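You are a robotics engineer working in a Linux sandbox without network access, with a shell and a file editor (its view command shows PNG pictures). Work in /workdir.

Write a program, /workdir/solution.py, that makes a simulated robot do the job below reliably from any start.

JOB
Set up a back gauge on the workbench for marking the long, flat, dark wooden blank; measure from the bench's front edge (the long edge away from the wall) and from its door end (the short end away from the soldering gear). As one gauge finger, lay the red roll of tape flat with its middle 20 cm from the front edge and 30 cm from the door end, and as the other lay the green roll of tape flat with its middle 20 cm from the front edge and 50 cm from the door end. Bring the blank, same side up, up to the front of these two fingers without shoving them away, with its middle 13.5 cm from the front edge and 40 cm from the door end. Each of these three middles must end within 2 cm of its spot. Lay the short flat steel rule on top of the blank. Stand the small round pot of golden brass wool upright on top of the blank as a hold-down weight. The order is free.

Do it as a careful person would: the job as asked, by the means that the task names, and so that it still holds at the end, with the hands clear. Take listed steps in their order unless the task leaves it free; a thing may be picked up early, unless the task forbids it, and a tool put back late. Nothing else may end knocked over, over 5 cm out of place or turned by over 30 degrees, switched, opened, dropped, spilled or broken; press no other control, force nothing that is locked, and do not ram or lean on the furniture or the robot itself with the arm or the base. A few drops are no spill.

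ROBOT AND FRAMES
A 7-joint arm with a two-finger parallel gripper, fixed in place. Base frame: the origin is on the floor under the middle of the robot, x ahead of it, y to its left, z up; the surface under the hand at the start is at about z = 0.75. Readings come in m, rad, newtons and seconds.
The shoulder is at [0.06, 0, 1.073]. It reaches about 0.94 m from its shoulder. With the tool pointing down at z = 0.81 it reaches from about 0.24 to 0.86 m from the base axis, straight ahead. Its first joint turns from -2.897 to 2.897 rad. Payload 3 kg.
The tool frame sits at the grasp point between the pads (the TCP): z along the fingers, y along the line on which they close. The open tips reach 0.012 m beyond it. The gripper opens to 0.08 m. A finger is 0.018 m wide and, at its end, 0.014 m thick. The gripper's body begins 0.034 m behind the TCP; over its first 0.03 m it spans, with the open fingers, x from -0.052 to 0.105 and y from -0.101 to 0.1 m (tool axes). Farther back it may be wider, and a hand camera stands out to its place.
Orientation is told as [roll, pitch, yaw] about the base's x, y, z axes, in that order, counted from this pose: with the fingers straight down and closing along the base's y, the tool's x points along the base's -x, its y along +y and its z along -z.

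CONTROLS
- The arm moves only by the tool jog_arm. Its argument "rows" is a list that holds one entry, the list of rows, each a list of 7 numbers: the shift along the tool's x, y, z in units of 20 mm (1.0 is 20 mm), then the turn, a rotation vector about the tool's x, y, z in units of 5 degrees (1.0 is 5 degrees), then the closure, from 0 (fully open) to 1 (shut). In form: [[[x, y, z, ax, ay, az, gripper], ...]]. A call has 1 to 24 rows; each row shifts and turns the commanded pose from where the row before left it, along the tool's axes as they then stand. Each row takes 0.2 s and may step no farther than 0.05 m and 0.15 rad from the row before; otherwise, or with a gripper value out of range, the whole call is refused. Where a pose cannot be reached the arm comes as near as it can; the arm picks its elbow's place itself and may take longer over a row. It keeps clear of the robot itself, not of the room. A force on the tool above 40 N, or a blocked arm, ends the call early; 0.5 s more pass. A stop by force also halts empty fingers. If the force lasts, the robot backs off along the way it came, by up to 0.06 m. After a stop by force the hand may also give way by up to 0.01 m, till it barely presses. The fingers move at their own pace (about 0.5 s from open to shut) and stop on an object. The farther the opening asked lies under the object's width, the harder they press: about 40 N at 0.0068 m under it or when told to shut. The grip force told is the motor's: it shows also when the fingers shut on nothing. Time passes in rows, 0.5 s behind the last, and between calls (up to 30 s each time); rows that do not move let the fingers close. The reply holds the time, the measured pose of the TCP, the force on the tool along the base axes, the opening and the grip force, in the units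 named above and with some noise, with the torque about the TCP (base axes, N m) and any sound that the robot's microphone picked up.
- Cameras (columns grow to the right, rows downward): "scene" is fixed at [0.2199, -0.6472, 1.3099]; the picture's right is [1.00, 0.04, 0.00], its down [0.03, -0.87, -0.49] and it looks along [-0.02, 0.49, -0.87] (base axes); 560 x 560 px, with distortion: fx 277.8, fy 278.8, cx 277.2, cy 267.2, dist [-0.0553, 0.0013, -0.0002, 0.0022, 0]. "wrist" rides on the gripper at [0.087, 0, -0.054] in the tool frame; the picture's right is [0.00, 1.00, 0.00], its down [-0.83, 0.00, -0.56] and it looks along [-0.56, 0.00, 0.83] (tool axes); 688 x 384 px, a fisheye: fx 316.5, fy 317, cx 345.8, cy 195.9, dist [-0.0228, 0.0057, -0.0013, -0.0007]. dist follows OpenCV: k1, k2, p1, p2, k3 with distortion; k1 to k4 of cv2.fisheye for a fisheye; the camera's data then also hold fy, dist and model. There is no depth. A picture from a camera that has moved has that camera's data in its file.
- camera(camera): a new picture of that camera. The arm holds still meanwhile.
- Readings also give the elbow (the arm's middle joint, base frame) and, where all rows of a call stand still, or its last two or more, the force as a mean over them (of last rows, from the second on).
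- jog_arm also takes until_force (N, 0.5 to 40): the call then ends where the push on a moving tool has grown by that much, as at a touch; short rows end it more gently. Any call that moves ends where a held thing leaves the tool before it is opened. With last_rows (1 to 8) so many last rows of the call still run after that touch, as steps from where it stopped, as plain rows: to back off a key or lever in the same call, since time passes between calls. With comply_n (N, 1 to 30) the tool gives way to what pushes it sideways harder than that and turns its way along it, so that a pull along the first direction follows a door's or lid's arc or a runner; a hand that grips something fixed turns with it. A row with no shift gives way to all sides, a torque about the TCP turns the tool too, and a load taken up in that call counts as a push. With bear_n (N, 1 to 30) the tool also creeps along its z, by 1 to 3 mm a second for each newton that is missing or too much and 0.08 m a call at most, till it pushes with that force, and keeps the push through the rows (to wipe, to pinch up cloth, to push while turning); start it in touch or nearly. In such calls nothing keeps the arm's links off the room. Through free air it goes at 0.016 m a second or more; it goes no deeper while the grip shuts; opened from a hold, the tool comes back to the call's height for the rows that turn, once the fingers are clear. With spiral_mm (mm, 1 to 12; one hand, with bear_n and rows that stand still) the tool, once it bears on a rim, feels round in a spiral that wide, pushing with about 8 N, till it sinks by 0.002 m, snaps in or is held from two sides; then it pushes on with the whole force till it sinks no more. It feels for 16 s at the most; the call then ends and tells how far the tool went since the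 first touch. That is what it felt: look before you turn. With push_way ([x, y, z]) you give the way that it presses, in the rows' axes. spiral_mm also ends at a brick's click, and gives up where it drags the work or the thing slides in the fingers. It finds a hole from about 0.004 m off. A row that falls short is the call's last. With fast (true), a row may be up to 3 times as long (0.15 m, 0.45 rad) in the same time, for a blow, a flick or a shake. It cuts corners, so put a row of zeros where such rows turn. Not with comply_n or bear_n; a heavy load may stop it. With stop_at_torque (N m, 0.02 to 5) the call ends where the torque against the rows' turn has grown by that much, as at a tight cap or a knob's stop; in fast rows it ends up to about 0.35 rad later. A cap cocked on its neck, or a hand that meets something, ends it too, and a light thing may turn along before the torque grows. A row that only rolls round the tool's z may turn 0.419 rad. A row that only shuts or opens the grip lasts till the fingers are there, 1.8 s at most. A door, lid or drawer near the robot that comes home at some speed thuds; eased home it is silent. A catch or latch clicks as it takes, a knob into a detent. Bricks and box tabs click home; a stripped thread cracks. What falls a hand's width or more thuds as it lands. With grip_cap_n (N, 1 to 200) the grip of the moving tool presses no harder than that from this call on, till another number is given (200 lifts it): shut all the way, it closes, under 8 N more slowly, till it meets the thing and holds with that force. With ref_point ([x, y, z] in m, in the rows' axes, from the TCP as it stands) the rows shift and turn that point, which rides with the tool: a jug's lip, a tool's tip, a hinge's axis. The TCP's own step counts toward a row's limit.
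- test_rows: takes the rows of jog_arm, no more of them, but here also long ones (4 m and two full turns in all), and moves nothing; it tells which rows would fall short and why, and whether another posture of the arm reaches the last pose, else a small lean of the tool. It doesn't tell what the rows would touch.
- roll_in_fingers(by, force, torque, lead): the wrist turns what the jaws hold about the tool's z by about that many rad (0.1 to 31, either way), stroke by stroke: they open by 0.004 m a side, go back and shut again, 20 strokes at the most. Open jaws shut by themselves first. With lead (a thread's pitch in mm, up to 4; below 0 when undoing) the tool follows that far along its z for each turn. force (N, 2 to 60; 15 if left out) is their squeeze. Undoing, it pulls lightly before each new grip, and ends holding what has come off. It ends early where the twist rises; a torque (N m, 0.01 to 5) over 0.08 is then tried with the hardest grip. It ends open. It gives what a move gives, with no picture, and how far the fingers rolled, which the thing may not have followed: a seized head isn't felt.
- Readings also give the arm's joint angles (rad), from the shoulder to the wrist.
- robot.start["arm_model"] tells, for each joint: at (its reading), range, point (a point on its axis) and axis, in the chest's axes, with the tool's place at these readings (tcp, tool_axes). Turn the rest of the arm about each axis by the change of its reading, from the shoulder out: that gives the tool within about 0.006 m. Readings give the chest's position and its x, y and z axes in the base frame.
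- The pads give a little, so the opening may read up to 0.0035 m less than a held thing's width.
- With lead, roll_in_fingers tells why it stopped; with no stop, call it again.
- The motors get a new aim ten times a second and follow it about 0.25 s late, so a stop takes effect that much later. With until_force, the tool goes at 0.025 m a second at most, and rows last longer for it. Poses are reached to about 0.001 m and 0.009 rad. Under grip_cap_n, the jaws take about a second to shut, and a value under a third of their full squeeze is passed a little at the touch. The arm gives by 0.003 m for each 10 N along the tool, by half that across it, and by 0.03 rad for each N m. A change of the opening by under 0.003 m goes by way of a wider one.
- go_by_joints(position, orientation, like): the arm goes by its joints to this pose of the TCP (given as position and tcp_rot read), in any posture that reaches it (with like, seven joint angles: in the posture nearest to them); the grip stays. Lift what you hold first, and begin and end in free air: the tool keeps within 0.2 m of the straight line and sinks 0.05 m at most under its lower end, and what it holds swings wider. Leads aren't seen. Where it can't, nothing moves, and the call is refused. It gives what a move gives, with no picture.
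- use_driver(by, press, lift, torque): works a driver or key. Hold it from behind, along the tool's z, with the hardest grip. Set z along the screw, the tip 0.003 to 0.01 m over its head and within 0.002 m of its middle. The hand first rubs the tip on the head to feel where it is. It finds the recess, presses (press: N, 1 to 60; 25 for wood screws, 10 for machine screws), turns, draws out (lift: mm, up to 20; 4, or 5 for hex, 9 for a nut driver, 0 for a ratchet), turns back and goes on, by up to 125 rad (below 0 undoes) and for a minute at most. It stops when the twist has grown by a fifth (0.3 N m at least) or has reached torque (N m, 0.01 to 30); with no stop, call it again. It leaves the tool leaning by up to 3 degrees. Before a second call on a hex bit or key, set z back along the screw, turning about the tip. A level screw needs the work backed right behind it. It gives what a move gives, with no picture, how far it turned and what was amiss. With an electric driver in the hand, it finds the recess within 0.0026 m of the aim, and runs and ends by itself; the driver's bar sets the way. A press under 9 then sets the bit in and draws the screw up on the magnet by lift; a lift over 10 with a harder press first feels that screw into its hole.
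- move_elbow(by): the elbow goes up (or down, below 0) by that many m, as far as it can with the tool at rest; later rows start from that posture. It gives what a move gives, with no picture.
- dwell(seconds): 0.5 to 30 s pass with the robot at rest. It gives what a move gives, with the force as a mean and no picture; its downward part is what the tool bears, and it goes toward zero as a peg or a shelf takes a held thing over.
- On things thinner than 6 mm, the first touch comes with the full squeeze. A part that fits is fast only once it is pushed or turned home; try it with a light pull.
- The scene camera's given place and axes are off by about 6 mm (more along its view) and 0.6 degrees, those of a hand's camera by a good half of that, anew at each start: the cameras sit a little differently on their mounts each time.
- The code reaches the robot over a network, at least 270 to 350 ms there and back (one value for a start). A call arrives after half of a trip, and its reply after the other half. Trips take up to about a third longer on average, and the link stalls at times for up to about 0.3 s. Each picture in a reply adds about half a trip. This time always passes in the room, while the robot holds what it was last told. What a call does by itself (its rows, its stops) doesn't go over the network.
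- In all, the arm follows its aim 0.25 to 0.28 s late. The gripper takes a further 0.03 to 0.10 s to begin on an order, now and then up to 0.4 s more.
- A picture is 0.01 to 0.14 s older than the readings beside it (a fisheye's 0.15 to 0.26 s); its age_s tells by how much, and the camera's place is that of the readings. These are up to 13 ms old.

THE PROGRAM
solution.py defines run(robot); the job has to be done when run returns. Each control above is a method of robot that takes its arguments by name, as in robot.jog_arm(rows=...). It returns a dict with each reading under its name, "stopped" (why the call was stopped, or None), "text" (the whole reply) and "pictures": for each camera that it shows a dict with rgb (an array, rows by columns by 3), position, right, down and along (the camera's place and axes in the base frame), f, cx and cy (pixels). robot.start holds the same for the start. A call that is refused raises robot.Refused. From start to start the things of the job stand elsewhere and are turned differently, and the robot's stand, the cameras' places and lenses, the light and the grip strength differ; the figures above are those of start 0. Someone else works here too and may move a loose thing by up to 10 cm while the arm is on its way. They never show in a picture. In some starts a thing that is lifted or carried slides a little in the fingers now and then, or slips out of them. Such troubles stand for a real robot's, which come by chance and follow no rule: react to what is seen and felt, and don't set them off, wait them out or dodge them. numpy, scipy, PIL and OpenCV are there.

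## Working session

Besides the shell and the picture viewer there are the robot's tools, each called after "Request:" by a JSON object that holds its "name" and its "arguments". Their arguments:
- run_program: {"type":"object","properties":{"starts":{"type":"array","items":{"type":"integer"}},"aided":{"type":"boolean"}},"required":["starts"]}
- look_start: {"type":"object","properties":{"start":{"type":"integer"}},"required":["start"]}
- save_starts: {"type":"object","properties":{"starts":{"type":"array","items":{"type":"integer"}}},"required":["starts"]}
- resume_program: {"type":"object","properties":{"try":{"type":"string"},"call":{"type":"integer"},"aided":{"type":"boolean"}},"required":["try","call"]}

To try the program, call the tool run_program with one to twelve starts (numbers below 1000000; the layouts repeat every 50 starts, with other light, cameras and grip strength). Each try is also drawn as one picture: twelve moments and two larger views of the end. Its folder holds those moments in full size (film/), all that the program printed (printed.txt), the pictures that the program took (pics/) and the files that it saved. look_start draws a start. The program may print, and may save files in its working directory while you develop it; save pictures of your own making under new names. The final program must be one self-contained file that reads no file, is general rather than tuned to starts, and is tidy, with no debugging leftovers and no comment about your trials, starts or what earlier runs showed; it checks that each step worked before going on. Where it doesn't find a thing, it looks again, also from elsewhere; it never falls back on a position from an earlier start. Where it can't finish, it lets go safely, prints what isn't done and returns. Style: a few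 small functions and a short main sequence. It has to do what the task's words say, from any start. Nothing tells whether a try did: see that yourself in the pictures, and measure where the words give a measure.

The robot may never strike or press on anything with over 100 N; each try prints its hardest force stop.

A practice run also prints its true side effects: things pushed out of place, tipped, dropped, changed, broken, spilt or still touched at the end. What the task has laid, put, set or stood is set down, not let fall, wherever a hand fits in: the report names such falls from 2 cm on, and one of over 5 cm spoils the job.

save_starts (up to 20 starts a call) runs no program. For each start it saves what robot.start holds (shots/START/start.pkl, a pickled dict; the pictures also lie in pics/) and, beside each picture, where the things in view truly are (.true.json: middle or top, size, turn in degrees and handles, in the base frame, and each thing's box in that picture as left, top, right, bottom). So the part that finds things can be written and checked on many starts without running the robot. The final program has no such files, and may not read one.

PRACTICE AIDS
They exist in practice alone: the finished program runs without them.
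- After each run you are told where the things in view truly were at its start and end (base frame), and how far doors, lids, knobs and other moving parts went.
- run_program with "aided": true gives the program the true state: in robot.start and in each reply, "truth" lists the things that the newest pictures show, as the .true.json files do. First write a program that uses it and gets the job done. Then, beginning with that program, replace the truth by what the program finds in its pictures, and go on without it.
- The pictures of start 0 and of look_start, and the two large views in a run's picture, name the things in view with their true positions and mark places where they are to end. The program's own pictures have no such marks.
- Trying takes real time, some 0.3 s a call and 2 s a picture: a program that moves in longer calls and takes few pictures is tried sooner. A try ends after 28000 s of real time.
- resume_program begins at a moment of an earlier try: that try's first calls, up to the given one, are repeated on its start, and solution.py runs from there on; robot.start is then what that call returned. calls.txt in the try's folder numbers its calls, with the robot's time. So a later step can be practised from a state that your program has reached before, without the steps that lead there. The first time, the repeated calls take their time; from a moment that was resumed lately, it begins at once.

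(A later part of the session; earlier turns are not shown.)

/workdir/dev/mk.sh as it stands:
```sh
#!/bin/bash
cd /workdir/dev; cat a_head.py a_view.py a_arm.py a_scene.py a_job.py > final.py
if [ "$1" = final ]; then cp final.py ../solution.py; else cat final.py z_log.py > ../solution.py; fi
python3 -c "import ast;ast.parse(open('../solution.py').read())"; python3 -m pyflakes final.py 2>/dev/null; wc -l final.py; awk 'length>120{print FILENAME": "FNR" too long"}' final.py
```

```bash
cd /workdir/dev && ./mk.sh && wc -l final.py ../solution.py && cat final.py
```

```text
869 final.py
  869 final.py
  964 ../solution.py
 1833 total
"""Sets up a back gauge on the workbench: two rolls of tape, the blank, and a pot and a rule on top.

All is found with the wrist camera. The bench's frame starts at the corner of front edge and door
end (the left end for someone facing the wall) and runs along the front edge, then toward the wall.
"""
from collections import Counter, namedtuple
from itertools import chain, product

import cv2
import numpy as np
from scipy.optimize import least_squares
from scipy.spatial.transform import Rotation

BENCH_Z = 0.75
SHOULDER = np.array([0.06, 0.0])
NEAR, FAR = 0.33, 0.77  # the easy reach from the shoulder with the fingers straight down
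WRIST = np.radians([-114, 200])  # its easy range
SWEEP = 1.85  # the hand's bearing to either side that keeps the arm off the camera's post
UNWINDING = [(2.6, -0.3, 0.55, 2.3), (2.6, -0.9, 0, 1.4), (0, -0.9, 0, 1.4), (0, -0.3, 0, 2.3)]  # joints 1 to 4
TOOL_DOWN = Rotation.from_euler("y", np.pi)
OPEN = 0.08
TIP, PALM = 0.012, 0.034  # from the TCP down to the finger tips, and up to the gripper's body
LOW, TRAVEL, HIGH = 0.075, 0.12, 0.22  # heights over the bench: last look, empty hand, wide look
LIFT = 0.012  # a thing is carried this high over what it has to pass
FAINT = 0.75  # this share of a sure match is worth a closer look, or confirms what is expected
MAX_TRIES = 10  # for each thing
MOUNT_PLAY = np.array([0.003, 0.003, 0.005, 0.006, 0.006, 0.006])  # how far the camera's place and axes may be off

# spot: from the door end and from the front edge, or for a load, from the blank's middle;
# hold: the width between the pads; opening: the jaws on the way down; grip: the TCP over the thing's
# underside; sure: the least match that counts as seen.
Thing = namedtuple("Thing", "name length width height spot hold opening grip sure", defaults=[None] * 4)
RED = Thing("red tape", 0.062, 0.062, 0.019, (0.30, 0.20), 0.062, OPEN, 0.016, 0.55)
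GREEN = Thing("green tape", 0.062, 0.062, 0.019, (0.50, 0.20), 0.062, OPEN, 0.016, 0.55)
BLANK = Thing("blank", 0.303, 0.055, 0.025, (0.40, 0.135), 0.040, 0.066, 0.015, 0.55)
POT = Thing("pot", 0.056, 0.056, 0.026, (0.095, 0.0), 0.056, OPEN, 0.020, 0.62)
RULE = Thing("rule", 0.100, 0.018, 0.001, (0.0, 0.0), 0.018, 0.036, 0.013, 0.66)
GEAR = Thing("soldering gear", 0.6, 0.5, 0.05, (0.945, 0.505))  # a zone to keep clear of
TAPES, LOADS = (RED, GREEN), (POT, RULE)
THINGS = (*TAPES, BLANK, *LOADS)
# What is not round, as bars (middle, length, width): the blank has a wider head at one end.
BARS = {BLANK: [(0.0, BLANK.length, BLANK.hold), (-0.1285, 0.046, BLANK.width)],
        RULE: [(0.0, RULE.length, RULE.width)], GEAR: [(0.0, GEAR.length, GEAR.width)]}


class Trouble(Exception):
    """The job cannot go on."""


# ---------------------------------------------------------------- geometry

def unit(angle):
    return np.array([np.cos(angle), np.sin(angle)])


def wrap(angle, period=2 * np.pi):
    return (angle + period / 2) % period - period / 2


def apart(one, other):
    return np.linalg.norm(one - other, axis=-1)


class Pose(namedtuple("Pose", "xy angle level", defaults=(np.zeros(2), 0.0, 0.0))):
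    """A place and direction in the base frame; level is the height of an underside over the bench."""

    def at(self, along, across=0.0):
        return (self.xy + np.multiply.outer(along, unit(self.angle))
                + np.multiply.outer(across, unit(self.angle + np.pi / 2)))

    def moved(self, along, across=0.0, turn=0.0):
        return Pose(self.at(along, across), self.angle + turn, self.level)

    def local(self, xy):
        return (xy - self.xy) @ unit(self.angle), (xy - self.xy) @ unit(self.angle + np.pi / 2)

    def grid(self, along, across, step):
        """Rows and columns of points round the place, as far as along and across to each side."""
        return self.at(*np.meshgrid(*(step * np.arange(-round(half / step), round(half / step) + 1)
                                      for half in (along, across))))


def distance(thing, pose, xy):
    """From points to a thing's footprint; below 0 inside it."""
    along, across = pose.local(xy)
    if thing not in BARS:
        return np.hypot(along, across) - thing.width / 2
    return np.min([np.maximum(abs(along - middle) - length / 2, abs(across) - width / 2)
                   for middle, length, width in BARS[thing]], axis=0)


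def room(thing, pose, other, place):
    """The gap between two things' footprints; the first may be given at many places at once."""
    centred = Pose(angle=pose.angle)
    spine = centred.at(np.linspace(-0.5, 0.5, 21 if thing in BARS else 1) * (thing.length - thing.width))
    return np.min(distance(other, place, pose.xy[..., None, :] + spine) + distance(thing, centred, spine), axis=-1)


# ---------------------------------------------------------------- pictures

def blur(image, sigma):
    return cv2.GaussianBlur(image, (0, 0), sigma)


def correlate(image, kernel):
    return cv2.filter2D(np.float32(image), -1, np.float32(kernel))


def peak(score, points, share):
    """The best score, and the middle of the points next to it that reach this share of it."""
    best = np.unravel_index(score.argmax(), score.shape)
    weight = np.maximum(score - share * score[best], 0) * (apart(points, points[best]) < 0.005)
    weight[best] += 1e-9
    return float(score[best]), np.tensordot(weight, points, score.ndim) / weight.sum()


class View:
    """A picture, and the middle of what it shows. The mount corrects the camera's stated place and axes."""

    def __init__(self, picture, mount):
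        self.picture, self.mount = picture, mount
        rgb = np.float32(picture["rgb"])
        middle = rgb[:260:4, 100:-100:4].reshape(-1, 3) + 1
        self.rgb = rgb * np.median(middle[:, 1:2] / middle, axis=0)  # the bench is grey
        place, along = np.array(picture["position"]), np.array(picture["along"])
        self.xy, self.range = place[:2], (BENCH_Z - place[2]) / along[2]
        self.middle = self.xy + self.range * along[:2]

    def pixels(self, xy, height):
        """Where points at this height over the bench show, and whether they are in sight."""
        lens = self.picture
        axes = np.array([lens["right"], lens["down"], lens["along"]])
        place = lens["position"] + self.mount[:3] @ axes
        axes = Rotation.from_rotvec(self.mount[3:]).as_matrix() @ axes
        x, y, z = np.moveaxis((xy - place[:2]) @ axes[:, :2].T + (BENCH_Z + height - place[2]) * axes[:, 2], -1, 0)
        radius = np.hypot(x, y) + 1e-9
        slant = np.arctan2(radius, z)
        scale = slant * np.polyval([*lens["dist"][3::-1], 1], slant ** 2) / radius
        across, row = lens["f"] * x * scale, lens["cy"] + lens["fy"] * y * scale
        free = (row < 260) | ((abs(across) < 80) & (row < 345))  # the open fingers hide the rest
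        return lens["cx"] + across, row, free & (row > 1) & (slant < 1.03)

    def smoothed(self, step):
        return blur(self.rgb, max(0.3, 0.3 * step * self.picture["f"] / self.range))

    def sample(self, rgb, xy, height):
        """The colours at a grid of points, and which of them are in sight."""
        column, row, seen = self.pixels(xy, height)
        return cv2.remap(rgb, np.float32(column), np.float32(row), cv2.INTER_LINEAR, None, cv2.BORDER_REPLICATE), seen


def log_colours(rgb):
    return np.moveaxis(np.log(rgb + 6), -1, 0)


def plain(red, green, blue):
    """1 where the colour is near grey, else 0."""
    return np.float32((abs(red - blue) < 0.4) & (abs(2 * green - red - blue) < 0.4))


def tint(thing, rgb, step):
    """Up to 1: how much each point looks like the top of this round thing."""
    red, green, blue = log_colours(rgb)
    if thing is not POT:
        lead = red - np.maximum(green, blue) - 0.15 if thing is RED else green - np.maximum(red, blue)
        return np.clip((lead - 0.1) / 0.25, 0, 1)
    grain = np.sqrt(abs(cv2.cornerMinEigenVal(blur(green, 0.0007 / step), int(0.005 / step) * 2 + 1)))
    red, green, blue = log_colours(blur(rgb, 0.002 / step))
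    gold = np.minimum(green - blue, 0.25 + 2 * (red - green)) - np.maximum(red - green - 0.2, 0)
    speckled = np.clip(gold / 0.2, 0, 1) * np.clip(grain / (20 * step), 0, 1)
    return speckled - tint(RED, rgb, step) - tint(GREEN, rgb, step)


def ring_mean(image, inner, outer, step):
    radius = apart(Pose().grid(outer + step, outer + step, step), 0)
    weight = np.clip((outer - radius) / step + 0.5, 0, 1) * np.clip((radius - inner) / step + 0.5, 0, 1)
    return correlate(image, weight / weight.sum())


def match_round(view, thing, near, reach, step):
    """How well a round thing fits at each point round a pose, at that pose's level."""
    points = near.grid(reach + 0.042, reach + 0.042, step)
    rgb, seen = view.sample(view.rgb, points, near.level + thing.height)
    shade = tint(thing, rgb, step)
    if thing is POT:
        score = ring_mean(shade, -1, 0.022, step) - ring_mean(abs(shade), 0.027, 0.034, step)
    elif step > 0.001:
        score = (ring_mean(shade, 0.020, 0.030, step) - ring_mean(shade, -1, 0.017, step)
                 - 0.5 * ring_mean(shade, 0.034, 0.040, step))
    else:  # the rim of the core is the tape's sharpest mark
        score = ring_mean(shade, 0.0185, 0.023, step) - ring_mean(shade, 0.015, 0.0185, step)
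    yield score * (ring_mean(seen, -1, 0.027, step) > 0.97), points, near.angle


def relief(image, weight, sigma):
    """The image less its surroundings, where it has weight."""
    return (image - blur(image * weight, sigma) / (blur(weight, sigma) + 1e-6)) * weight


def match_long(view, thing, near, reach, step, turns, bench):
    """How well a long thing fits at each point round a pose, turn by turn."""
    bevel, sigma = (0.002, thing.hold / step) if thing is BLANK else (0.0, 0.3 * thing.hold / step)
    margin = 0.35 * thing.hold
    half = thing.length / 2 + margin
    points, offsets = near.grid(reach + half, reach + half, step), Pose().grid(half, half, step)
    rgb, seen = view.sample(view.smoothed(step), points, near.level + thing.height - bevel)
    red, green, blue = log_colours(blur(rgb, max(0.5, 0.04 * thing.hold / step)))
    weight = cv2.erode(plain(red, green, blue) * (seen & (bench.local(points)[1] > 0)), None)
    if thing is BLANK:  # browner than the bench, glare or not
        shades = [(red - blue + 0.14 * green) / 0.04]
    else:  # bluer than what it lies on or, in a glare, only lighter
        shades = [(blue + 6 * (blue - red)) / 0.2, green / 0.15]
    shades = [np.tanh(relief(shade, weight, sigma)) for shade in shades]
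    for turn in turns:
        outside = distance(thing, Pose(angle=turn), offsets)
        window = np.float32(outside < margin)
        shape = np.float32(np.clip(0.5 - (outside + bevel) / step, 0, 1))
        shape = np.tanh(2 * relief(shape, np.ones_like(shape), sigma))
        shape = window * (shape - np.average(shape, weights=window))
        for shade in shades:
            spread = (correlate(shade ** 2, window) + 0.05 * window.sum()) * np.sum(shape ** 2)
            yield correlate(shade, shape) / np.sqrt(spread), points, near.angle + turn


def match(view, thing, near, reach, bench, allowed):
    """The best fit of a thing within reach of a pose, first coarse and then fine: its score and its pose."""
    def best(near, reach, step, turns):
        fits = (match_long(view, thing, near, reach, step, np.radians(turns), bench) if thing in BARS
                else match_round(view, thing, near, reach, step))
        first = next(fits)
        free = (apart(first[1], near.xy) < reach) & allowed(first[1])
        score, points, angle = max(chain([first], fits), key=lambda fit: np.max(fit[0] * free))
        score, xy = peak(score * free, points, 0.97)
        return score, Pose(xy, angle, near.level)

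    step = 0.004 if thing is BLANK else 0.002
    ends = [0, 180] if thing is BLANK and view.range < 0.2 else [0]  # its head tells only from close by
    score, pose = best(near, reach, step, np.arange(-88, 90, 4))
    if score > 0.4:
        pose = best(pose, 0.01, step / 3, np.add.outer(ends, np.arange(-3, 3.1, 0.5)).ravel())[1]
    return score, pose


def match_edge(views, line, along, across, step, light=0.0):
    """The best bench edge beside a line with the bench on its left: its contrast, up to 1, and itself.

    The floor is more olive than the bench, and no darker unless the bench glares; light is how much that counts."""
    depths = (1, 2, 4)
    points, votes, count = line.grid(along, across + max(depths) * step, step), 0.0, 0
    rows = np.arange(max(depths), len(points) - max(depths))
    for view in views:
        rgb, seen = view.sample(view.rgb, points, 0.0)
        red, green, blue = log_colours(cv2.GaussianBlur(rgb, (0, 0), 2, sigmaY=0.7))
        olive, dull = 1.5 * green - 0.5 * red - blue, cv2.erode(plain(red, green, blue), None, iterations=2)
        for floor, bench in ((rows - depth, rows + depth) for depth in depths):
            lead = olive[floor] - olive[bench] + light * np.minimum(green[floor] - green[bench], 0.2)
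            both = seen[floor] & seen[bench]
            votes += np.sum(np.tanh(lead / 0.1) * both * dull[floor] * dull[bench], axis=1)
            count += both.sum(axis=1)
    enough = len(depths) * len(views) * along / step
    contrast, xy = peak(votes / np.maximum(count, enough), points[rows].mean(axis=1), 0.8)
    return contrast, Pose(xy, line.angle)


def best_edge(views, lines, *search):
    return max((match_edge(views, line, *search) for line in lines), key=lambda fit: fit[0])


def fit_mount(sightings):
    """The camera mount with which each (view, tape, pose) shows its tape at one and the same place,
    and by how many pixels they typically still miss."""
    shown = [np.array(view.pixels(pose.xy, pose.level + tape.height)[:2]) for view, tape, pose in sightings]

    def misfit(unknown):
        errors, places = [unknown[:6] / MOUNT_PLAY], dict(zip(TAPES, unknown[6:].reshape(2, 2)))
        for (view, tape, pose), pixel in zip(sightings, shown):
            view.mount[:] = unknown[:6]
            errors.append(view.pixels(places[tape], pose.level + tape.height)[:2] - pixel)
        return np.concatenate(errors)

    middles = [np.median([pose.xy for _, seen, pose in sightings if seen is tape], axis=0) for tape in TAPES]
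    rough = least_squares(misfit, np.concatenate([np.zeros(6), *middles]), loss="soft_l1", x_scale=0.001)
    fit = least_squares(misfit, rough.x, loss="cauchy", x_scale=0.001)
    return fit.x[:6], np.median(abs(fit.fun[6:]))


# ---------------------------------------------------------------- the arm

def bearing(xy):
    return np.arctan2(xy[1] - SHOULDER[1], xy[0] - SHOULDER[0])


def wrist_turn(heading, xy):
    """The turn of the wrist for this heading, counted from pointing away from the shoulder."""
    return wrap(heading - bearing(xy) - WRIST.mean()) + WRIST.mean()


def unwound(heading, xy):
    """A heading as the wrist gets there: the straight way between two of these stays in its range."""
< truncated lines 305-575 >
...   moved = {other for other, place in before.items() if apart(self.known[other].xy, place.xy) > 0.015
                 or abs(wrap(self.known[other].angle - place.angle)) > 0.3 and other in BARS}
        if sure < (FAINT if trusted and thing not in moved else 1):
            self.misses.append((thing, last.xy))
            del self.known[thing]
        return thing in self.known and not moved

    def locate(self, thing):
        """Measures a thing from close by; where it has gone, looks for it from all over the bench."""
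        lookouts = [(self.bench.at(along, across), HIGH, self.bench.angle + turn)
                    for turn, across in ((np.pi, 0.2), (np.pi / 2, 0.25), (np.pi / 2, 0.05), (0.0, 0.2))
                    for along in (0.6, 0.85, 0.35, 1.05)]
        for lookout in [None, *lookouts]:
            if lookout:
                self.known.pop(thing, None)
                sure, lead = self.search(self.look(*lookout), thing)
                if sure > FAINT:
                    self.known[thing] = lead
            for _ in range(3):
                if thing in self.known and self.close_look(thing, TRAVEL + 0.05 * (thing is BLANK), not lookout):
                    return
        raise Trouble(f"the {thing.name} was not found")


# ---------------------------------------------------------------- planning

def goal_of(scene, thing):
    """Where a thing is to end."""
    if thing in LOADS:
        return scene.known[BLANK].moved(*thing.spot)._replace(level=BLANK.height)
    spot = scene.bench.moved(*thing.spot)
    if thing is not BLANK:
        return spot
    # The blank keeps its direction, and is slewed so that head and bar both come close up to a finger.
    slew = 0.035 if np.cos(scene.known[BLANK].angle - spot.angle) > 0 else np.pi - 0.035
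    gap = min(room(BLANK, spot.moved(0, 0, slew), tape, scene.known[tape]) for tape in TAPES)
    return spot.moved(0, np.clip(gap - 0.005, -0.004, 0.004), slew)


def miss(scene, thing):
    """How far a thing is from its goal, with a turn counted as a shift; a load may lie farther along."""
    pose, goal = scene.known[thing], goal_of(scene, thing)
    along, across = goal.local(pose.xy)
    slew = abs(wrap(pose.angle - goal.angle, np.pi)) * (thing in BARS) * thing.length / 4
    return np.hypot(along / (3 if thing in LOADS else 1), across) + slew + abs(pose.level - goal.level)


def hand_room(thing, grip, other, place):
    """The gap between another thing and the open hand, down at a grip on this one."""
    rise = place.level + other.height - grip.level - thing.grip
    parts = [grip.moved(0, side * (thing.opening / 2 + 0.008)).grid(0.008, 0.008, 0.008) for side in (-1, 1)]
    if rise > PALM - 0.005:  # it stands as high as the gripper's body and the camera
        parts += [grip.grid(0.04, 0.1, 0.02), grip.moved(-0.07).grid(0.04, 0.02, 0.02)]
    return min(distance(other, place, points).min() for points in parts) if rise > 0.002 - TIP else np.inf


def failures(scene, grip):
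    """How often a grip like this one has not taken hold."""
    return sum(apart(grip.xy, failed.xy) < 0.015 and abs(wrap(grip.angle - failed.angle, np.pi)) < 0.6
               for failed in scene.failed_grips)


def grip_cost(scene, thing, grip):
    """How awkward a grip is, in radians of turning that it would be worth to avoid it."""
    crowded = sum(max(0.012 - hand_room(thing, grip, other, place), 0) * (100 if other is GEAR else 500)
                  for other, place in scene.obstacles(thing))
    wrist, beyond = wrist_turn(grip.angle, grip.xy), max(apart(grip.xy, SHOULDER) - FAR, 0)
    stretched = 200 * beyond * (1 - np.cos(wrist)) + 100 * (not WRIST[0] < wrist < WRIST[1])
    return crowded + stretched + failures(scene, grip)


def plan_grips(scene, thing, goal):
    """The hand's place and heading for picking a thing up, and for setting it down at a goal."""
    def choices(pose):
        if thing is BLANK:  # best at its centre of mass
            return [(pose.moved(shift - 0.015, 0, turn), 30 * abs(shift))
                    for shift in np.linspace(-0.04, 0.04, 9) for turn in (0, np.pi)]
        return [(pose.moved(0, 0, turn), 0) for turn in np.radians(range(0, 360, 180 if thing is RULE else 15))]

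    picks, places = ([(grip, cost + grip_cost(scene, thing, grip)) for grip, cost in choices(pose)]
                     for pose in (scene.known[thing], goal))
    pairs = zip(picks, places) if thing is BLANK else ((pick, place) for pick in picks for place in places)

    def total(pair):
        (pick, pick_cost), (place, place_cost) = pair
        turn = abs(unwound(pick.angle, pick.xy) - unwound(place.angle, place.xy))
        return pick_cost + place_cost + 0.3 * turn + 0.1 * abs(wrist_turn(pick.angle, pick.xy) - WRIST.mean())

    return [grip for grip, _ in min(pairs, key=total)]


def drag_grip(scene, thing, pick):
    """The hand's place on top of the rule, if the fingers have no room beside it or have missed it; else None."""
    crowded = min(hand_room(thing, pick, *other) for other in scene.obstacles(thing)) < -0.001
    if thing is not RULE or pick.level > 0 or not (crowded or failures(scene, pick)):
        return None
    return min((pick.moved(0, 0, side * np.pi / 2) for side in (-1, 1)), key=lambda grip: grip_cost(scene, RULE, grip))


def in_the_way(scene, thing, goal):
    """What lies on a thing, on its goal or where the hand has to go; None if nothing does."""
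    pose, (pick, place) = scene.known[thing], plan_grips(scene, thing, goal)
    pick = drag_grip(scene, thing, pick) or pick
    for other, at in scene.others(thing):
        top = at.level + other.height
        covers = top > pose.level + thing.height and room(thing, pose, other, at) < -0.005
        occupies = top > goal.level and room(thing, goal, other, at) < 0.001
        crowds = min(hand_room(thing, grip, other, at) for grip in (pick, place)) < 0
        if covers or occupies or crowds and (thing is not RULE or other is POT):
            return other
    return None


def clear_places(scene):
    """A grid of places on the clear front part of the bench that the arm reaches with ease."""
    places = scene.bench.moved(0.55, 0.2).grid(0.4, 0.14, 0.02).reshape(-1, 2)
    return places[abs(apart(places, SHOULDER) - (NEAR + FAR) / 2) < (FAR - NEAR) / 2]


def way_cost(scene, thing, begin, finish, angles):
    """The length of straight ways, counted many times over where the thing comes near or over another."""
    load = 1.0
    for share in np.linspace(0, 1, 16):
        pose = Pose(begin + share * (finish - begin), np.interp(share, (0, 1), angles))
        load += sum(np.clip(0.02 - room(thing, pose, *other), 0, 0.04) ** 2 * 1000 for other in scene.obstacles(thing))
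    return load * apart(begin, finish)


def parking(scene, thing):
    """The place easiest to get to where a thing is in the way of nothing, with room for the hand."""
    pose, places = scene.known[thing], clear_places(scene)
    taken = scene.others(thing) + [(other, goal_of(scene, other)) for other in (*TAPES, BLANK) if other is not thing]
    free = np.min([distance(*scene.gear, places) - 0.08]
                  + [room(thing, Pose(places, pose.angle), other, place) for other, place in taken], axis=0)
    cost = way_cost(scene, thing, pose.xy, places, (pose.angle,) * 2) + 40 * np.maximum(0.05 - free, 0)
    return Pose(places[np.argmin(cost)], pose.angle)


def via_point(scene, thing, start, end):
    """The corner of the best two-legged way; the thing turns on the first leg."""
    vias = np.vstack([clear_places(scene), (start.xy + end.xy) / 2])
    return vias[np.argmin(way_cost(scene, thing, start.xy, vias, (start.angle, end.angle))
                          + way_cost(scene, thing, vias, end.xy, (end.angle,) * 2))]


def entry_point(scene, thing, goal):
    """Where a thing's last, slow leg begins: the blank comes up to the fingers from the front,
    and a load passes between them and then along the blank."""
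    if thing is BLANK:
        return goal.xy - 0.025 * unit(scene.bench.angle + np.pi / 2)
    return scene.known[BLANK].xy if goal.level > scene.known[thing].level else goal.xy


def safe_level(scene, thing, pose, lean):
    """How high a carried thing's underside has to be at a pose, for itself and for the hand."""
    under_hand = PALM + thing.grip - 0.105 * lean
    return LIFT + max(max(top * (room(thing, pose, other, place) < 0.02),
                          (top - under_hand) * (distance(other, place, pose.xy) < 0.12))
                      for other, place in scene.obstacles(thing) for top in [place.level + other.height])


def next_move(scene, done, thing, waiting=()):
    """What to move now, and where to, so that this thing can get to its goal."""
    if thing not in scene.known:
        scene.locate(thing)
    ready = thing not in done and thing not in waiting and (thing not in LOADS or BLANK in done)
    goal = goal_of(scene, thing) if ready else parking(scene, thing)
    other = in_the_way(scene, thing, goal)
    if other is None or thing in waiting:
        return thing, goal
    return next_move(scene, done, other, (*waiting, thing))


# ---------------------------------------------------------------- handling

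def lean_for(thing, xy):
    """A lean lets the hand reach farther, and lifts its front over what stands beside a load."""
    return np.clip((apart(xy, SHOULDER) - FAR) / 0.2, 0.12 * (thing in LOADS), 0.27)


def touch_rule(arm, grip, gap, press):
    """Sets the finger tips down at the rule's level, and tells whether they got there."""
    arm.jaws(gap)
    if not (arm.move(grip.xy, heading=grip.angle, lean=lean_for(RULE, grip.xy))
            and arm.move(height=grip.level + 0.045)):
        return False
    touched = arm.feel_down(grip.level + TIP - 0.003)  # beside a narrow support they meet nothing
    if arm.height > grip.level + TIP + 0.005:
        return False
    return not touched or arm.move(height=arm.height - press)


def pick_up(arm, thing, grip):
    """Closes the fingers on a thing, and tells whether they hold it."""
    if thing is RULE:
        if touch_rule(arm, grip, RULE.opening, 0.001):
            arm.jaws(0.014, 7)
            arm.jaws(0.013, 25)
    else:
        if thing.opening < OPEN:
            arm.jaws(thing.opening)
        if (arm.move(grip.xy, heading=grip.angle, lean=lean_for(thing, grip.xy))
                and arm.move(height=grip.level + 0.055) and not arm.feel_down(grip.level + thing.grip, 4, 0.004)):
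            arm.jaws(0)
    return arm.holds(thing)


def drag_rule(scene, grip):
    """Draws the rule to a free place with the finger tips on top of it."""
    if touch_rule(scene.arm, grip, 0.02, 0.002):
        scene.arm.move(parking(scene, RULE).xy, step=0.004, until_force=20)
        scene.known[RULE] = scene.known[RULE]._replace(xy=scene.arm.xy)
    scene.failed_grips.clear()


def draw_out(scene, thing):
    """Slides a gripped thing clear of the gear, which may overhang it; returns its new pose."""
    arm, pose = scene.arm, scene.known[thing]
    places = pose.grid(0.08, 0.08, 0.005).reshape(-1, 2)
    crowded = room(thing, Pose(places, pose.angle), *scene.gear) < 0.028
    shift = places[np.argmin(apart(places, pose.xy) + crowded)] - pose.xy
    if shift.any():
        arm.move(arm.xy + shift, arm.height + 0.001, step=0.008)
    return pose._replace(xy=pose.xy + shift)


def carry(scene, thing, pick, place, goal):
    """Takes a gripped thing low over the bench to just above its goal; tells whether it is still held."""
    arm = scene.arm
    offset = scene.known[thing].local(pick.xy)[0]
    start, lean = draw_out(scene, thing), -arm.turn.as_euler("ZYX")[1]
    turn = unwound(place.angle, place.xy) - arm.heading
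    end = Pose(entry_point(scene, thing, goal), start.angle + turn)
    corners = [(*start.xy, start.angle), (*via_point(scene, thing, start, end), end.angle), (*end.xy, end.angle)]
    poses = [start]
    for one, other in zip(np.array(corners), np.array(corners[1:])):
        count = int(max(apart(one[:2], other[:2]) / 0.018, abs(one[2] - other[2]) / 0.11)) + 1
        poses += [Pose(station[:2], station[2]) for station in np.linspace(one, other, count + 1)[1:]]
    levels = [safe_level(scene, thing, pose, lean) for pose in poses]
    levels = [max(levels[max(index - 1, 0):index + 2]) for index in range(len(poses))]
    path = [[*pose.at(offset), BENCH_Z + level + thing.grip, arm.heading + pose.angle - start.angle, -lean, 0]
            for pose, level in zip(poses, levels)]
    return (arm.holds(thing) and arm.move(height=levels[0] + thing.grip, step=0.01) and arm.holds(thing)
            and arm.follow(np.array(path[1:])) and arm.holds(thing)
            and arm.move(place.xy, step=0.005, until_force=15) and arm.holds(thing))


def shift(scene, thing, goal):
    """One try at moving a thing to a goal; the scene then holds the best guess of where it is."""
    arm, (pick, place) = scene.arm, plan_grips(scene, thing, goal)
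    if grip := drag_grip(scene, thing, pick):
        drag_rule(scene, grip)
    elif pick_up(arm, thing, pick):
        arrived = carry(scene, thing, pick, place, goal)
        scene.known[thing] = goal if arrived else scene.known[thing]._replace(xy=arm.xy)
    else:
        scene.failed_grips.append(pick)
    arm.let_go()


# ---------------------------------------------------------------- the job

def review(scene, done, thing, lenient):
    """Looks at a thing and notes whether it is where it is to end."""
    tolerance = 0.013 if lenient or thing in done else 0.007
    done.discard(thing)
    scene.locate(thing)
    if miss(scene, thing) < tolerance and (thing not in LOADS or BLANK in done):
        done.add(thing)


def set_up(scene, done):
    """Moves one thing after the other till a look at each finds them all in place."""
    tries, wanted = Counter(), None
    while pending := [thing for thing in THINGS if thing not in done]:
        if wanted not in pending or wanted in LOADS and BLANK in pending:  # what had to make way waits
            wanted = pending[0]
        thing, goal = next_move(scene, done, wanted)
        tries[thing] += 1
        if tries[thing] > MAX_TRIES:
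            raise Trouble(f"the {thing.name} could not be put in place")
        if scene.close_look(thing, LOW):
            shift(scene, thing, goal)
        for moved in (BLANK, thing) if thing in LOADS else (thing,):
            review(scene, done, moved, tries[moved] > 3)
        if len(done) == len(THINGS):
            for placed in THINGS:
                review(scene, done, placed, True)


def run(robot):
    arm, done = Arm(robot), set()
    scene = Scene(robot, arm)
    try:
        scene.survey()
        set_up(scene, done)
    except (Trouble, robot.Refused) as trouble:
        print(f"Stopped: {trouble}. Not done:", ", ".join(thing.name for thing in THINGS if thing not in done))
    arm.let_go()
    arm.move(height=HIGH)
```

```bash
cd /workdir/dev && sed -n 300,580p final.py
```

```text
    return bearing(xy) + wrist_turn(heading, xy)


def tool_pose(start, angles):
    """The TCP's place and turn at these joint angles."""
    model = start["arm_model"]
    tcp, axes = np.array(model["tcp"]), Rotation.from_matrix(np.transpose(model["tool_axes"]))
    for angle, reading, pivot, axis in [*zip(angles, model["at"], model["point"], model["axis"])][::-1]:
        joint = Rotation.from_rotvec(np.multiply(axis, angle - reading))
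        tcp, axes = joint.apply(tcp - pivot) + pivot, joint * axes
    return tcp + start["chest position"], axes * TOOL_DOWN.inv()


def posture(start, point, turn):
    """The joint angles that reach a pose with the elbow upright."""
    def miss(angles):
        tcp, axes = tool_pose(start, angles)
        return [*(tcp - point), *(axes * turn.inv()).as_rotvec(), angles[2]]

    wrist = wrist_turn(turn.as_euler("ZYX")[0], point)
    return least_squares(miss, [bearing(point), 0.3, 0, 2, 0, 0.9, -wrist]).x


class Arm:
    """Moves the hand by place, height over the bench, heading (the way that its camera looks)
    and lean (the finger tips ahead of the wrist)."""

    def __init__(self, robot):
        self.robot, self.state, self.closure = robot, robot.start, 0.0
        self.aim, self.turn = self.measured()

    def measured(self):
        return np.array(self.state["position"], float), Rotation.from_euler("xyz", self.state["tcp_rot"])

    @property
    def xy(self):
        return self.aim[:2]

    @property
    def height(self):
        return self.aim[2] - BENCH_Z

    @property
    def heading(self):
        return unwound(self.turn.as_euler("ZYX")[0], self.xy)

    def swing(self, point, turn, angles):
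        """Goes by the joints to a pose, in a posture near these angles. Tells whether it could."""
        try:
            self.state = self.robot.go_by_joints(position=point.tolist(), orientation=turn.as_euler("xyz").tolist(),
                                                 like=angles.tolist())
        except self.robot.Refused:
            return False
        self.aim, self.turn = point, turn
        return self.settle()

    def unwind(self):
        """Frees an arm that reaches round the post behind the robot: it backs off, folds up and turns ahead."""
        side = np.sign(bearing(self.xy))
        stations = [self.state["joint angles"]] + [[side * base, lift, side * twist, bend, 0, 1, 0]
                                                   for base, lift, twist, bend in UNWINDING]
        for one, other in zip(stations, stations[1:]):
            for angles in np.linspace(one, other, 4)[1:]:
                self.swing(*tool_pose(self.robot.start, angles), angles)

    def travel(self, xy, height, heading):
        """Takes the empty, open hand to a pose, or as near as is easy, by a way well above the bench."""
        self.let_go()
        xy = SHOULDER + np.clip(apart(xy, SHOULDER), NEAR, FAR) * unit(np.clip(bearing(xy), -SWEEP, SWEEP))
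        heading = bearing(xy) + np.clip(wrist_turn(heading, xy), *WRIST)
        aim, turn = np.array([*xy, BENCH_Z + max(height, TRAVEL)]), Rotation.from_euler("z", heading)
        angles = posture(self.robot.start, aim, turn)
        if not self.swing(aim, turn, angles):
            if abs(bearing(self.xy)) > SWEEP + 0.1:
                self.unwind()
            if not self.swing(aim, turn, angles):
                self.move(xy, max(height, TRAVEL), heading, 0.0)
        if height < TRAVEL:
            self.move(height=height)

    def move(self, xy=None, height=None, heading=None, lean=None, step=0.03, **options):
        """Goes in a straight line; what is left out stays. Tells whether it got to the end."""
        _, pitch, roll = self.turn.as_euler("ZYX")
        xy = self.xy if xy is None else xy
        start = np.array([*self.aim, self.heading, pitch, roll])
        end = np.array([*xy, self.aim[2] if height is None else BENCH_Z + height,
                        unwound(self.heading if heading is None else heading, xy),
                        pitch if lean is None else -lean, 0.0])
        count = max(apart(start[:3], end[:3]) / step, apart(start[3:], end[3:]) / min(0.13, 8 * step), 1)
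        return self.follow(np.linspace(start, end, int(np.ceil(count)) + 1)[1:], **options)

    def follow(self, poses, **options):
        """Goes through poses (x, y, z, yaw, pitch, roll), a row each. Tells whether it got to the end."""
        for first in range(0, len(poses), 24):
            rows = []
            for pose in poses[first:first + 24]:
                turn, to_tool = Rotation.from_euler("ZYX", pose[3:]), (self.turn * TOOL_DOWN).inv()
                rows.append([*to_tool.apply(pose[:3] - self.aim) / 0.02,
                             *(to_tool * turn * TOOL_DOWN).as_rotvec() / np.radians(5), self.closure])
                self.aim, self.turn = pose[:3], turn
            self.state = self.robot.jog_arm(rows=[np.array(rows).tolist()], **options)
            if not self.settle():
                return False
        return True

    def settle(self):
        """Rows count from the commanded pose, which a call that falls short sets back to where the tool is."""
        short = self.state["stopped"] or any(name.startswith("out of reach") for name in self.state)
        (point, turn), share = self.measured(), 1.0 if short else 0.25
        self.aim = self.aim + share * (point - self.aim)
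        self.turn = Rotation.from_rotvec(share * (turn * self.turn.inv()).as_rotvec()) * self.turn
        return not short

    def feel_down(self, height, force=3.0, step=0.002):
        """Sinks slowly toward this height, and tells whether it met something."""
        return not self.move(height=height, step=step, until_force=force)

    def jaws(self, gap, force=200):
        self.closure = 1 - gap / OPEN
        for _ in range(3):
            self.state = self.robot.jog_arm(rows=[[[0] * 6 + [self.closure]]], grip_cap_n=force)
            if self.settle():
                return

    def holds(self, thing):
        return abs(self.state["finger_gap"] - thing.hold + 0.001) < 0.004 and self.state["finger_force"] > 3

    def let_go(self):
        """Sets down whatever is between the fingers, and rises with them open."""
        if self.state["finger_gap"] > OPEN * (1 - self.closure) + 0.002:
            self.feel_down(TIP - 0.002, 4)
            self.move(height=self.height + 0.001)
            self.jaws(min(self.state["finger_gap"] + 0.02, OPEN))
        if self.height < TRAVEL - 0.005:
            self.move(height=TRAVEL, step=0.02)
        if self.closure > 0:
            self.jaws(OPEN)


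# ---------------------------------------------------------------- finding the bench and the things

class Scene:
    """Where the bench and the things were last seen, and the looks that it takes to know."""

    def __init__(self, robot, arm):
        self.robot, self.arm, self.mount = robot, arm, np.zeros(6)
        self.views = [View(robot.start["pictures"]["wrist"], self.mount)]
        self.bench, self.known = None, {}
        self.misses, self.failed_grips = [], []

    def look(self, xy, height, heading):
        self.arm.travel(xy, height, heading)
        self.views.append(View(self.robot.camera(camera="wrist")["pictures"]["wrist"], self.mount))
        return self.views[-1]

    def survey(self):
        """Finds the bench, trues the camera on the rolls of tape, and measures the bench again."""
        self.bench = self.find_bench()
        self.true_camera()
        self.look(self.bench.at(0.15, 0.12), HIGH, self.bench.angle + np.pi)
        front = self.fit_front(self.bench.moved(0.45))[1]
        self.bench = self.fit_corner(front, -0.45, self.views, 0.02, 0.002)[1]
        for thing in (BLANK, POT, *TAPES[::-1]):
            self.locate(thing)

    def find_bench(self):
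        """Looks for the edge that faces the robot, first where the fixed camera points and then to the sides."""
        home = bearing(View(self.robot.start["pictures"]["scene"], self.mount).middle)
        lines = [Pose(0.35 * unit(way), way - np.pi / 2) for way in np.radians(np.arange(0, 360, 2))]
        for side, swing in product((np.pi, np.pi / 2, -np.pi / 2), (0, -0.8, 0.8)):
            views = [self.look(SHOULDER + 0.44 * unit(way), HIGH, way + side)
                     for way in home + swing + np.array([-0.5, 0.0, 0.5])]
            contrast, front = best_edge(views, lines, 0.7, 0.25, 0.008, 0.15)
            if contrast > 0.2 and (corner := self.find_corner(front)):
                return corner
        raise Trouble("the bench's front edge and door end were not found")

    def find_corner(self, front):
        """Follows an edge to the left as far as its corner; None if it fades or does not end."""
        for along in (0.35, 0.1, -0.15, -0.4, -0.6):
            view = self.look(front.at(along, 0.12), HIGH, front.angle + np.pi)
            contrast, front = self.fit_front(front)
            if contrast < 0.17:
                break
            contrast, corner = self.fit_corner(front, front.local(view.middle)[0] - 0.1, [view], 0.2, 0.004)
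            if contrast > 0.42:
                return corner
        return None

    def fit_front(self, line):
        """The front edge near a line: its contrast, and itself. The bench's face hides it from in front."""
        views = [view for view in self.views if line.local(view.xy)[1] > 0.02] or self.views
        for span, step in ((0.1, 0.004), (0.01, 0.002)):
            lines = [line.moved(0, 0, turn) for turn in np.linspace(-span, span, 21)]
            contrast, line = best_edge(views, lines, 0.45, 12 * step, step)
        return contrast, line

    def fit_corner(self, front, along, views, reach, step):
        """The door end within reach of a place along the front edge: its contrast, and the bench's frame."""
        contrast, end = match_edge(views, front.moved(along, 0.12, -np.pi / 2), 0.08, reach, step)
        return contrast, front.moved(front.local(end.xy)[0])

    def true_camera(self):
        """Looks at the tapes from all sides, and corrects the mount till the looks agree."""
        for _ in range(3):
            for tape in TAPES:
                self.locate(tape)
            for tape, side, height in ((RED, -90, TRAVEL), (GREEN, 0, HIGH), (RED, 90, HIGH), (GREEN, 180, TRAVEL)):
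                xy = self.known[tape].xy
                self.look(xy, height, bearing(xy) + np.radians(side))
            fits = [(view, tape, *self.search(view, tape)) for view in self.views for tape in TAPES]
            sightings = [(view, tape, pose) for view, tape, sure, pose in fits
                         if sure > 1 and apart(pose.xy, self.known[tape].xy) < 0.02]
            if all(sum(seen is tape for _, seen, _ in sightings) >= 3 for tape in TAPES):
                self.mount[:], scatter = fit_mount(sightings)
                if scatter < 3:
                    return
        raise Trouble("the looks at the tapes do not agree")

    @property
    def gear(self):
        return GEAR, self.bench.moved(*GEAR.spot)

    def others(self, thing):
        return [(other, place) for other, place in self.known.items() if other is not thing]

    def obstacles(self, thing):
        return [*self.others(thing), self.gear]

    def search(self, view, thing):
        """The best match for a thing in a view, on the bench or on another thing: how sure
        it is (1 and more counts as seen), and its pose."""
        last = self.known.get(thing)
        near, reach = (last, 0.13) if last else (Pose(view.middle, self.bench.angle), 0.3)
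        supports = [(other, place) for other, place in self.others(thing)
                    if thing is not BLANK and other is not RULE and place.level == 0]

        def on_bench(xy):
            along, across = self.bench.local(xy)
            free = [distance(other, place, xy) > thing.width / 2 - 0.009 for other, place in supports]
            return np.all([along > 0, across > 0.01, across < 0.46, distance(*self.gear, xy) > -0.02, *free], axis=0)

        fits = [match(view, thing, near._replace(level=0.0), reach, self.bench, on_bench)]
        for other, place in supports:
            if distance(other, place, near.xy) < reach:
                fits.append(match(view, thing, place._replace(level=other.height), other.length / 2, self.bench,
                                  lambda xy: distance(other, place, xy) < 0.005))
        score, pose = max(fits, key=lambda fit: fit[0] + 0.12 * (fit[1].level == near.level))
        return score / thing.sure, pose

    def best_heading(self, thing):
        """The way to look at a thing; after each look that missed it there, as in a glare, another."""
        last = self.known[thing]
        missed = sum(other is thing and apart(xy, last.xy) < 0.03 for other, xy in self.misses)
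        if thing is BLANK:  # from the side, to have both ends in sight
            return self.bench.angle + wrap(last.angle - self.bench.angle, np.pi) + np.pi * (missed + 0.5)
        by_gear = distance(*self.gear, last.xy) < 0.13 and self.bench.local(last.xy)[1] > 0.22
        return self.bench.angle + np.pi * (missed / 2 if by_gear else 1 - missed / 2)  # the gear might hide it

    def close_look(self, thing, height, trusted=True):
        """Measures a thing from above where it should be, and notes round things that have moved.
        Tells whether all still lay as known; a thing that is not there is forgotten."""
        before, last, heading = dict(self.known), self.known[thing], self.best_heading(thing)
        view = self.look(last.xy + thing.width / 2 * unit(heading), last.level + height, heading)
        for other in (*TAPES, POT):
            if other in before and other is not thing:
                sure, pose = self.search(view, other)
                if sure > 1 and apart(pose.xy, before[other].xy) > 0.025:
                    self.known[other] = pose
        sure, self.known[thing] = self.search(view, thing)
        moved = {other for other, place in before.items() if apart(self.known[other].xy, place.xy) > 0.015
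                 or abs(wrap(self.known[other].angle - place.angle)) > 0.3 and other in BARS}
        if sure < (FAINT if trusted and thing not in moved else 1):
            self.misses.append((thing, last.xy))
            del self.known[thing]
        return thing in self.known and not moved

    def locate(self, thing):
        """Measures a thing from close by; where it has gone, looks for it from all over the bench."""
        lookouts = [(self.bench.at(along, across), HIGH, self.bench.angle + turn)
                    for turn, across in ((np.pi, 0.2), (np.pi / 2, 0.25), (np.pi / 2, 0.05), (0.0, 0.2))
```

```bash
cd /workdir/dev && cat z_log.py; echo -------; cat z_sab.py; echo ------; cat chk.py; cat mk.sh; ls /workdir /workdir/dev
```

```text
# ---- development logging (never in the final file)
import json as _json, time as _time, pickle as _pickle
_NAMES={RED:'insulating tape',GREEN:'insulating tape',BLANK:'dark timber offcut',POT:'brass wool tip cleaner',RULE:'steel rule'}
_L=dict(T=[],B=None,log=[],n=0,f=None)
def _log(*a):
    open('log.txt','a').write(' '.join(map(str,a))+'\n')
def _uv(sc,xy): return '(%.3f %.3f)'%sc.bench.local(np.array(xy))
_run=run
def run(robot):
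    T=robot.start.get('truth')
    if T:
        b=[t for t in T if t['name']=='workbench front'][0];p=Pose(np.array(b['top'][:2]),np.radians(b['yaw']));_L['B']=p.moved(-0.52,-0.13)
    cam=robot.camera
    def camera(**k):
        r=cam(**k);_L['T']=r.get('truth') or [];_L['n']+=1;_L['log'].append(_L['T']);_json.dump(_L['log'],open('truth.json','w'));return r
    robot.camera=camera;t0=_time.process_time()
    _run(robot);sc=_L['sc']
    print('end t=%.0f pics=%d cpu=%.0f'%(sc.arm.state['time'],_L['n'],_time.process_time()-t0),_L.get('notes',''))
def _note(s): _L['notes']=_L.get('notes','')+' '+s
_init=Scene.__init__
def _i(self,*a): _init(self,*a);_L['sc']=self
Scene.__init__=_i
_survey=Scene.survey
def _s(self):
    _survey(self);B=_L['B']
    _pickle.dump(dict(mount=self.mount,bench=tuple(self.bench)),open('state.pkl','wb'))
    if B: 
        e=[np.round(1000*np.array(B.moved(*t.spot).local(self.bench.at(*t.spot))),1).tolist() for t in TAPES];_log('bench error',e);_note('bench%s'%e[0])
Scene.survey=_s
_fm=fit_mount
def fit_mount(s):
    m,e=_fm(s);_log('mount',len(s),np.round(m*1000,1),'scatter %.2f'%e);return m,e
_fc=Scene.fit_corner
def _c(self,*a):
    c,p=_fc(self,*a);B=_L['B'];_log('corner %.2f'%c,B and '(%.3f %.3f) %.1f'%(*B.local(p.xy),np.degrees(wrap(p.angle-B.angle))));return c,p
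Scene.fit_corner=_c
_match=match;_S=[]
def match(*a):
    r=_match(*a);_S.append('%.2f'%r[0]);return r
_search=Scene.search
def _se(self,view,thing):
    _S.clear();r=_search(self,view,thing);o='';p=r[1] if r[0]>FAINT else None
    if not p and thing not in BARS: return r
    c=[t for t in _L['T'] if t['name']==_NAMES[thing]]
    if p and c and view is self.views[-1]:
        t=min(c,key=lambda t:apart(np.array(t['centre'][:2]),p.xy));e=np.array(Pose(np.array(t['centre'][:2]),self.bench.angle).local(p.xy))*1000
        o='err %.1f %.1f'%tuple(e)+(' %.1fdeg'%np.degrees(wrap(p.angle-np.radians(t['yaw']),np.pi if thing is RULE else 2*np.pi)) if thing in BARS else '')+' lev %.3f tilt %s'%(t['foot_top_z'][0]-BENCH_Z,t['tilt'])
    _log('  see',self.views.index(view),thing.name,'/'.join(_S),p and _uv(self,p.xy)+' %.0f %.3f'%(np.degrees(wrap(p.angle-self.bench.angle)),p.level),o);return r
Scene.search=_se
_cl=Scene.close_look
def _k(self,thing,h,*a):
    r=_cl(self,thing,h,*a);_log(' close',len(self.views)-1,thing.name,round(h,3),r,'t=%.0f'%self.arm.state['time'])
    if not r and h==LOW: _note('moved:'+thing.name[:3])
    return r
Scene.close_look=_k
_pu=pick_up
def pick_up(arm,thing,grip):
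    r=_pu(arm,thing,grip);sc=_L['sc'];_log('PICK',thing.name,r,_uv(sc,arm.xy),'hd %.0f h %.4f gap %.4f'%(np.degrees(wrap(grip.angle-sc.bench.angle)),arm.height,arm.state['finger_gap']),'t=%.0f'%arm.state['time'])
    _note(thing.name[:3]+('' if r else ':NOPICK'));return r
_ca=carry
def carry(sc,thing,pick,place,goal):
    r=_ca(sc,thing,pick,place,goal);arm=sc.arm;_log('CARRY',thing.name,r,_uv(sc,arm.xy),'goal',_uv(sc,goal.xy),'hd %.0f h %.4f gap %.4f'%(np.degrees(wrap(place.angle-sc.bench.angle)),arm.height,arm.state['finger_gap']),arm.state['stopped'],'t=%.0f'%arm.state['time'])
    if not r: _note('LOST' if not arm.holds(thing) else 'STOPPED')
    return r
_vp=via_point
def via_point(sc,*a):
    r=_vp(sc,*a);_log(' via',_uv(sc,r));return r
_dr=drag_rule
def drag_rule(sc,g):
    _dr(sc,g);_log('DRAG',_uv(sc,g.xy),_uv(sc,sc.arm.xy));_note('drag')
_rv=review
def review(sc,done,thing,l):
    _rv(sc,done,thing,l);_log('REVIEW',thing.name,'%.4f'%miss(sc,thing),thing in done)
_st=Arm.settle
def _t(self):
    r=_st(self)
    if not r:
        k=[k for k in self.state if k.startswith('out of')];_log('   short',str(self.state['stopped'])[:70],k,'h %.4f'%self.height)
        if k: _note('REACH')
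    return r
Arm.settle=_t
_be=best_edge
def best_edge(views,lines,*a):
    r=_be(views,lines,*a);B=_L['B']
    if len(lines)>100:
        alt=_be(views,[l for l in lines if abs(wrap(l.angle-r[1].angle))>0.35],*a)[0]
        _log('front %.2f alt %.2f'%(r[0],alt),B and '%.3f %.1f'%(B.local(r[1].xy)[1],np.degrees(wrap(r[1].angle-B.angle))));_note('front%.2f/%.2f'%(r[0],alt))
    return r

_ff=Scene.fit_front
def _f2(self,l):
    r=_ff(self,l);_log('fine %.2f'%r[0]);_note('f%.2f'%r[0]);return r
Scene.fit_front=_f2
-------


# ---- development only: releases loads at awkward places
MAX_TRIES=25
_PLANS=[{RULE:[(0.42,0.160,0),(0.47,0.17,0),(0.50,0.20,0)]},
        {POT:[(0.50,0.205,0)],RULE:[(0.42,0.165,60),(0.50,0.237,0),(0.41,0.18,0)]},
        {POT:[(0.40,0.186,0)],RULE:[(0.53,0.235,45),(0.46,0.157,0),(0.43,0.19,90)]}]
_c2=carry
def carry(sc,thing,pick,place,goal):
    plan=_PLANS[{205:0,240:1,276:2}[int(round(1000*[t for t in sc.robot.start['truth'] if t['name']=='workbench front'][0]['top'][0]))]].get(thing)
    if plan and sc.arm.holds(thing):
        u,v,a=plan.pop(0);arm=sc.arm;g=sc.bench.moved(u,v,np.radians(a))
        arm.move(height=0.037+thing.grip)
        hd=arm.heading+wrap(g.angle-arm.heading,np.pi) if thing is RULE else None
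        arm.move(g.xy,heading=hd,step=0.018)
        arm.jaws(min(thing.hold+0.008,OPEN));arm.move(height=TRAVEL)
        _log('SABOTAGE',thing.name,u,v,a);_note('SAB');return False
    return _c2(sc,thing,pick,place,goal)
------
"""usage: paste lines 'name topx topy yaw redx redy greenx greeny blankx blanky'"""
import sys,numpy as np
for l in sys.stdin:
    n,*a=l.split();a=list(map(float,a));y=np.radians(a[2]);u=np.array([np.cos(y),np.sin(y)]);v=np.array([-u[1],u[0]]);o=np.array(a[:2])-.52*u-.13*v
    print(n,*['%.1f mm'%(1000*np.linalg.norm(np.array(a[3+2*k:5+2*k])-o-s[0]*u-s[1]*v)) for k,s in enumerate([(.3,.2),(.5,.2),(.4,.135)])])
#!/bin/bash
cd /workdir/dev; cat a_head.py a_view.py a_arm.py a_scene.py a_job.py > final.py
if [ "$1" = final ]; then cp final.py ../solution.py; else cat final.py z_log.py > ../solution.py; fi
python3 -c "import ast;ast.parse(open('../solution.py').read())"; python3 -m pyflakes final.py 2>/dev/null; wc -l final.py; awk 'length>120{print FILENAME": "FNR" too long"}' final.py
/workdir:
dev
keep
pics
runs
shots
solution.py
start0

/workdir/dev:
R.pkl
a_arm.py
a_head.py
a_job.py
a_scene.bak
a_scene.py
a_view.bak
a_view.py
allr.npy
arm.py
chk.py
data.py
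final.py
geo.py
head.py
m.png
m2.png
mk.sh
mont.py
mounts.pkl
mt.py
old_a_head.py
old_a_view.py
p_arm.py
p_edge.py
p_find.py
p_job0.py
p_long.py
p_view.py
res.py
s.py
scene_0.png
scene_12.png
scene_18.png
scene_24.png
scene_6.png
sight.pkl
skeleton_solution.py
t1.py
t10.py
t11.py
t12.py
t13.py
t14.py
t15.py
t16.py
t17.py
t18.py
t19.py
t2.py
t20.py
t21.py
t22.py
t23.py
t24.py
t25.py
t26.py
t3.py
t4.py
t5.py
t6.py
t7.py
t8.py
t9.py
truth.py
z_log.py
z_sab.py
```

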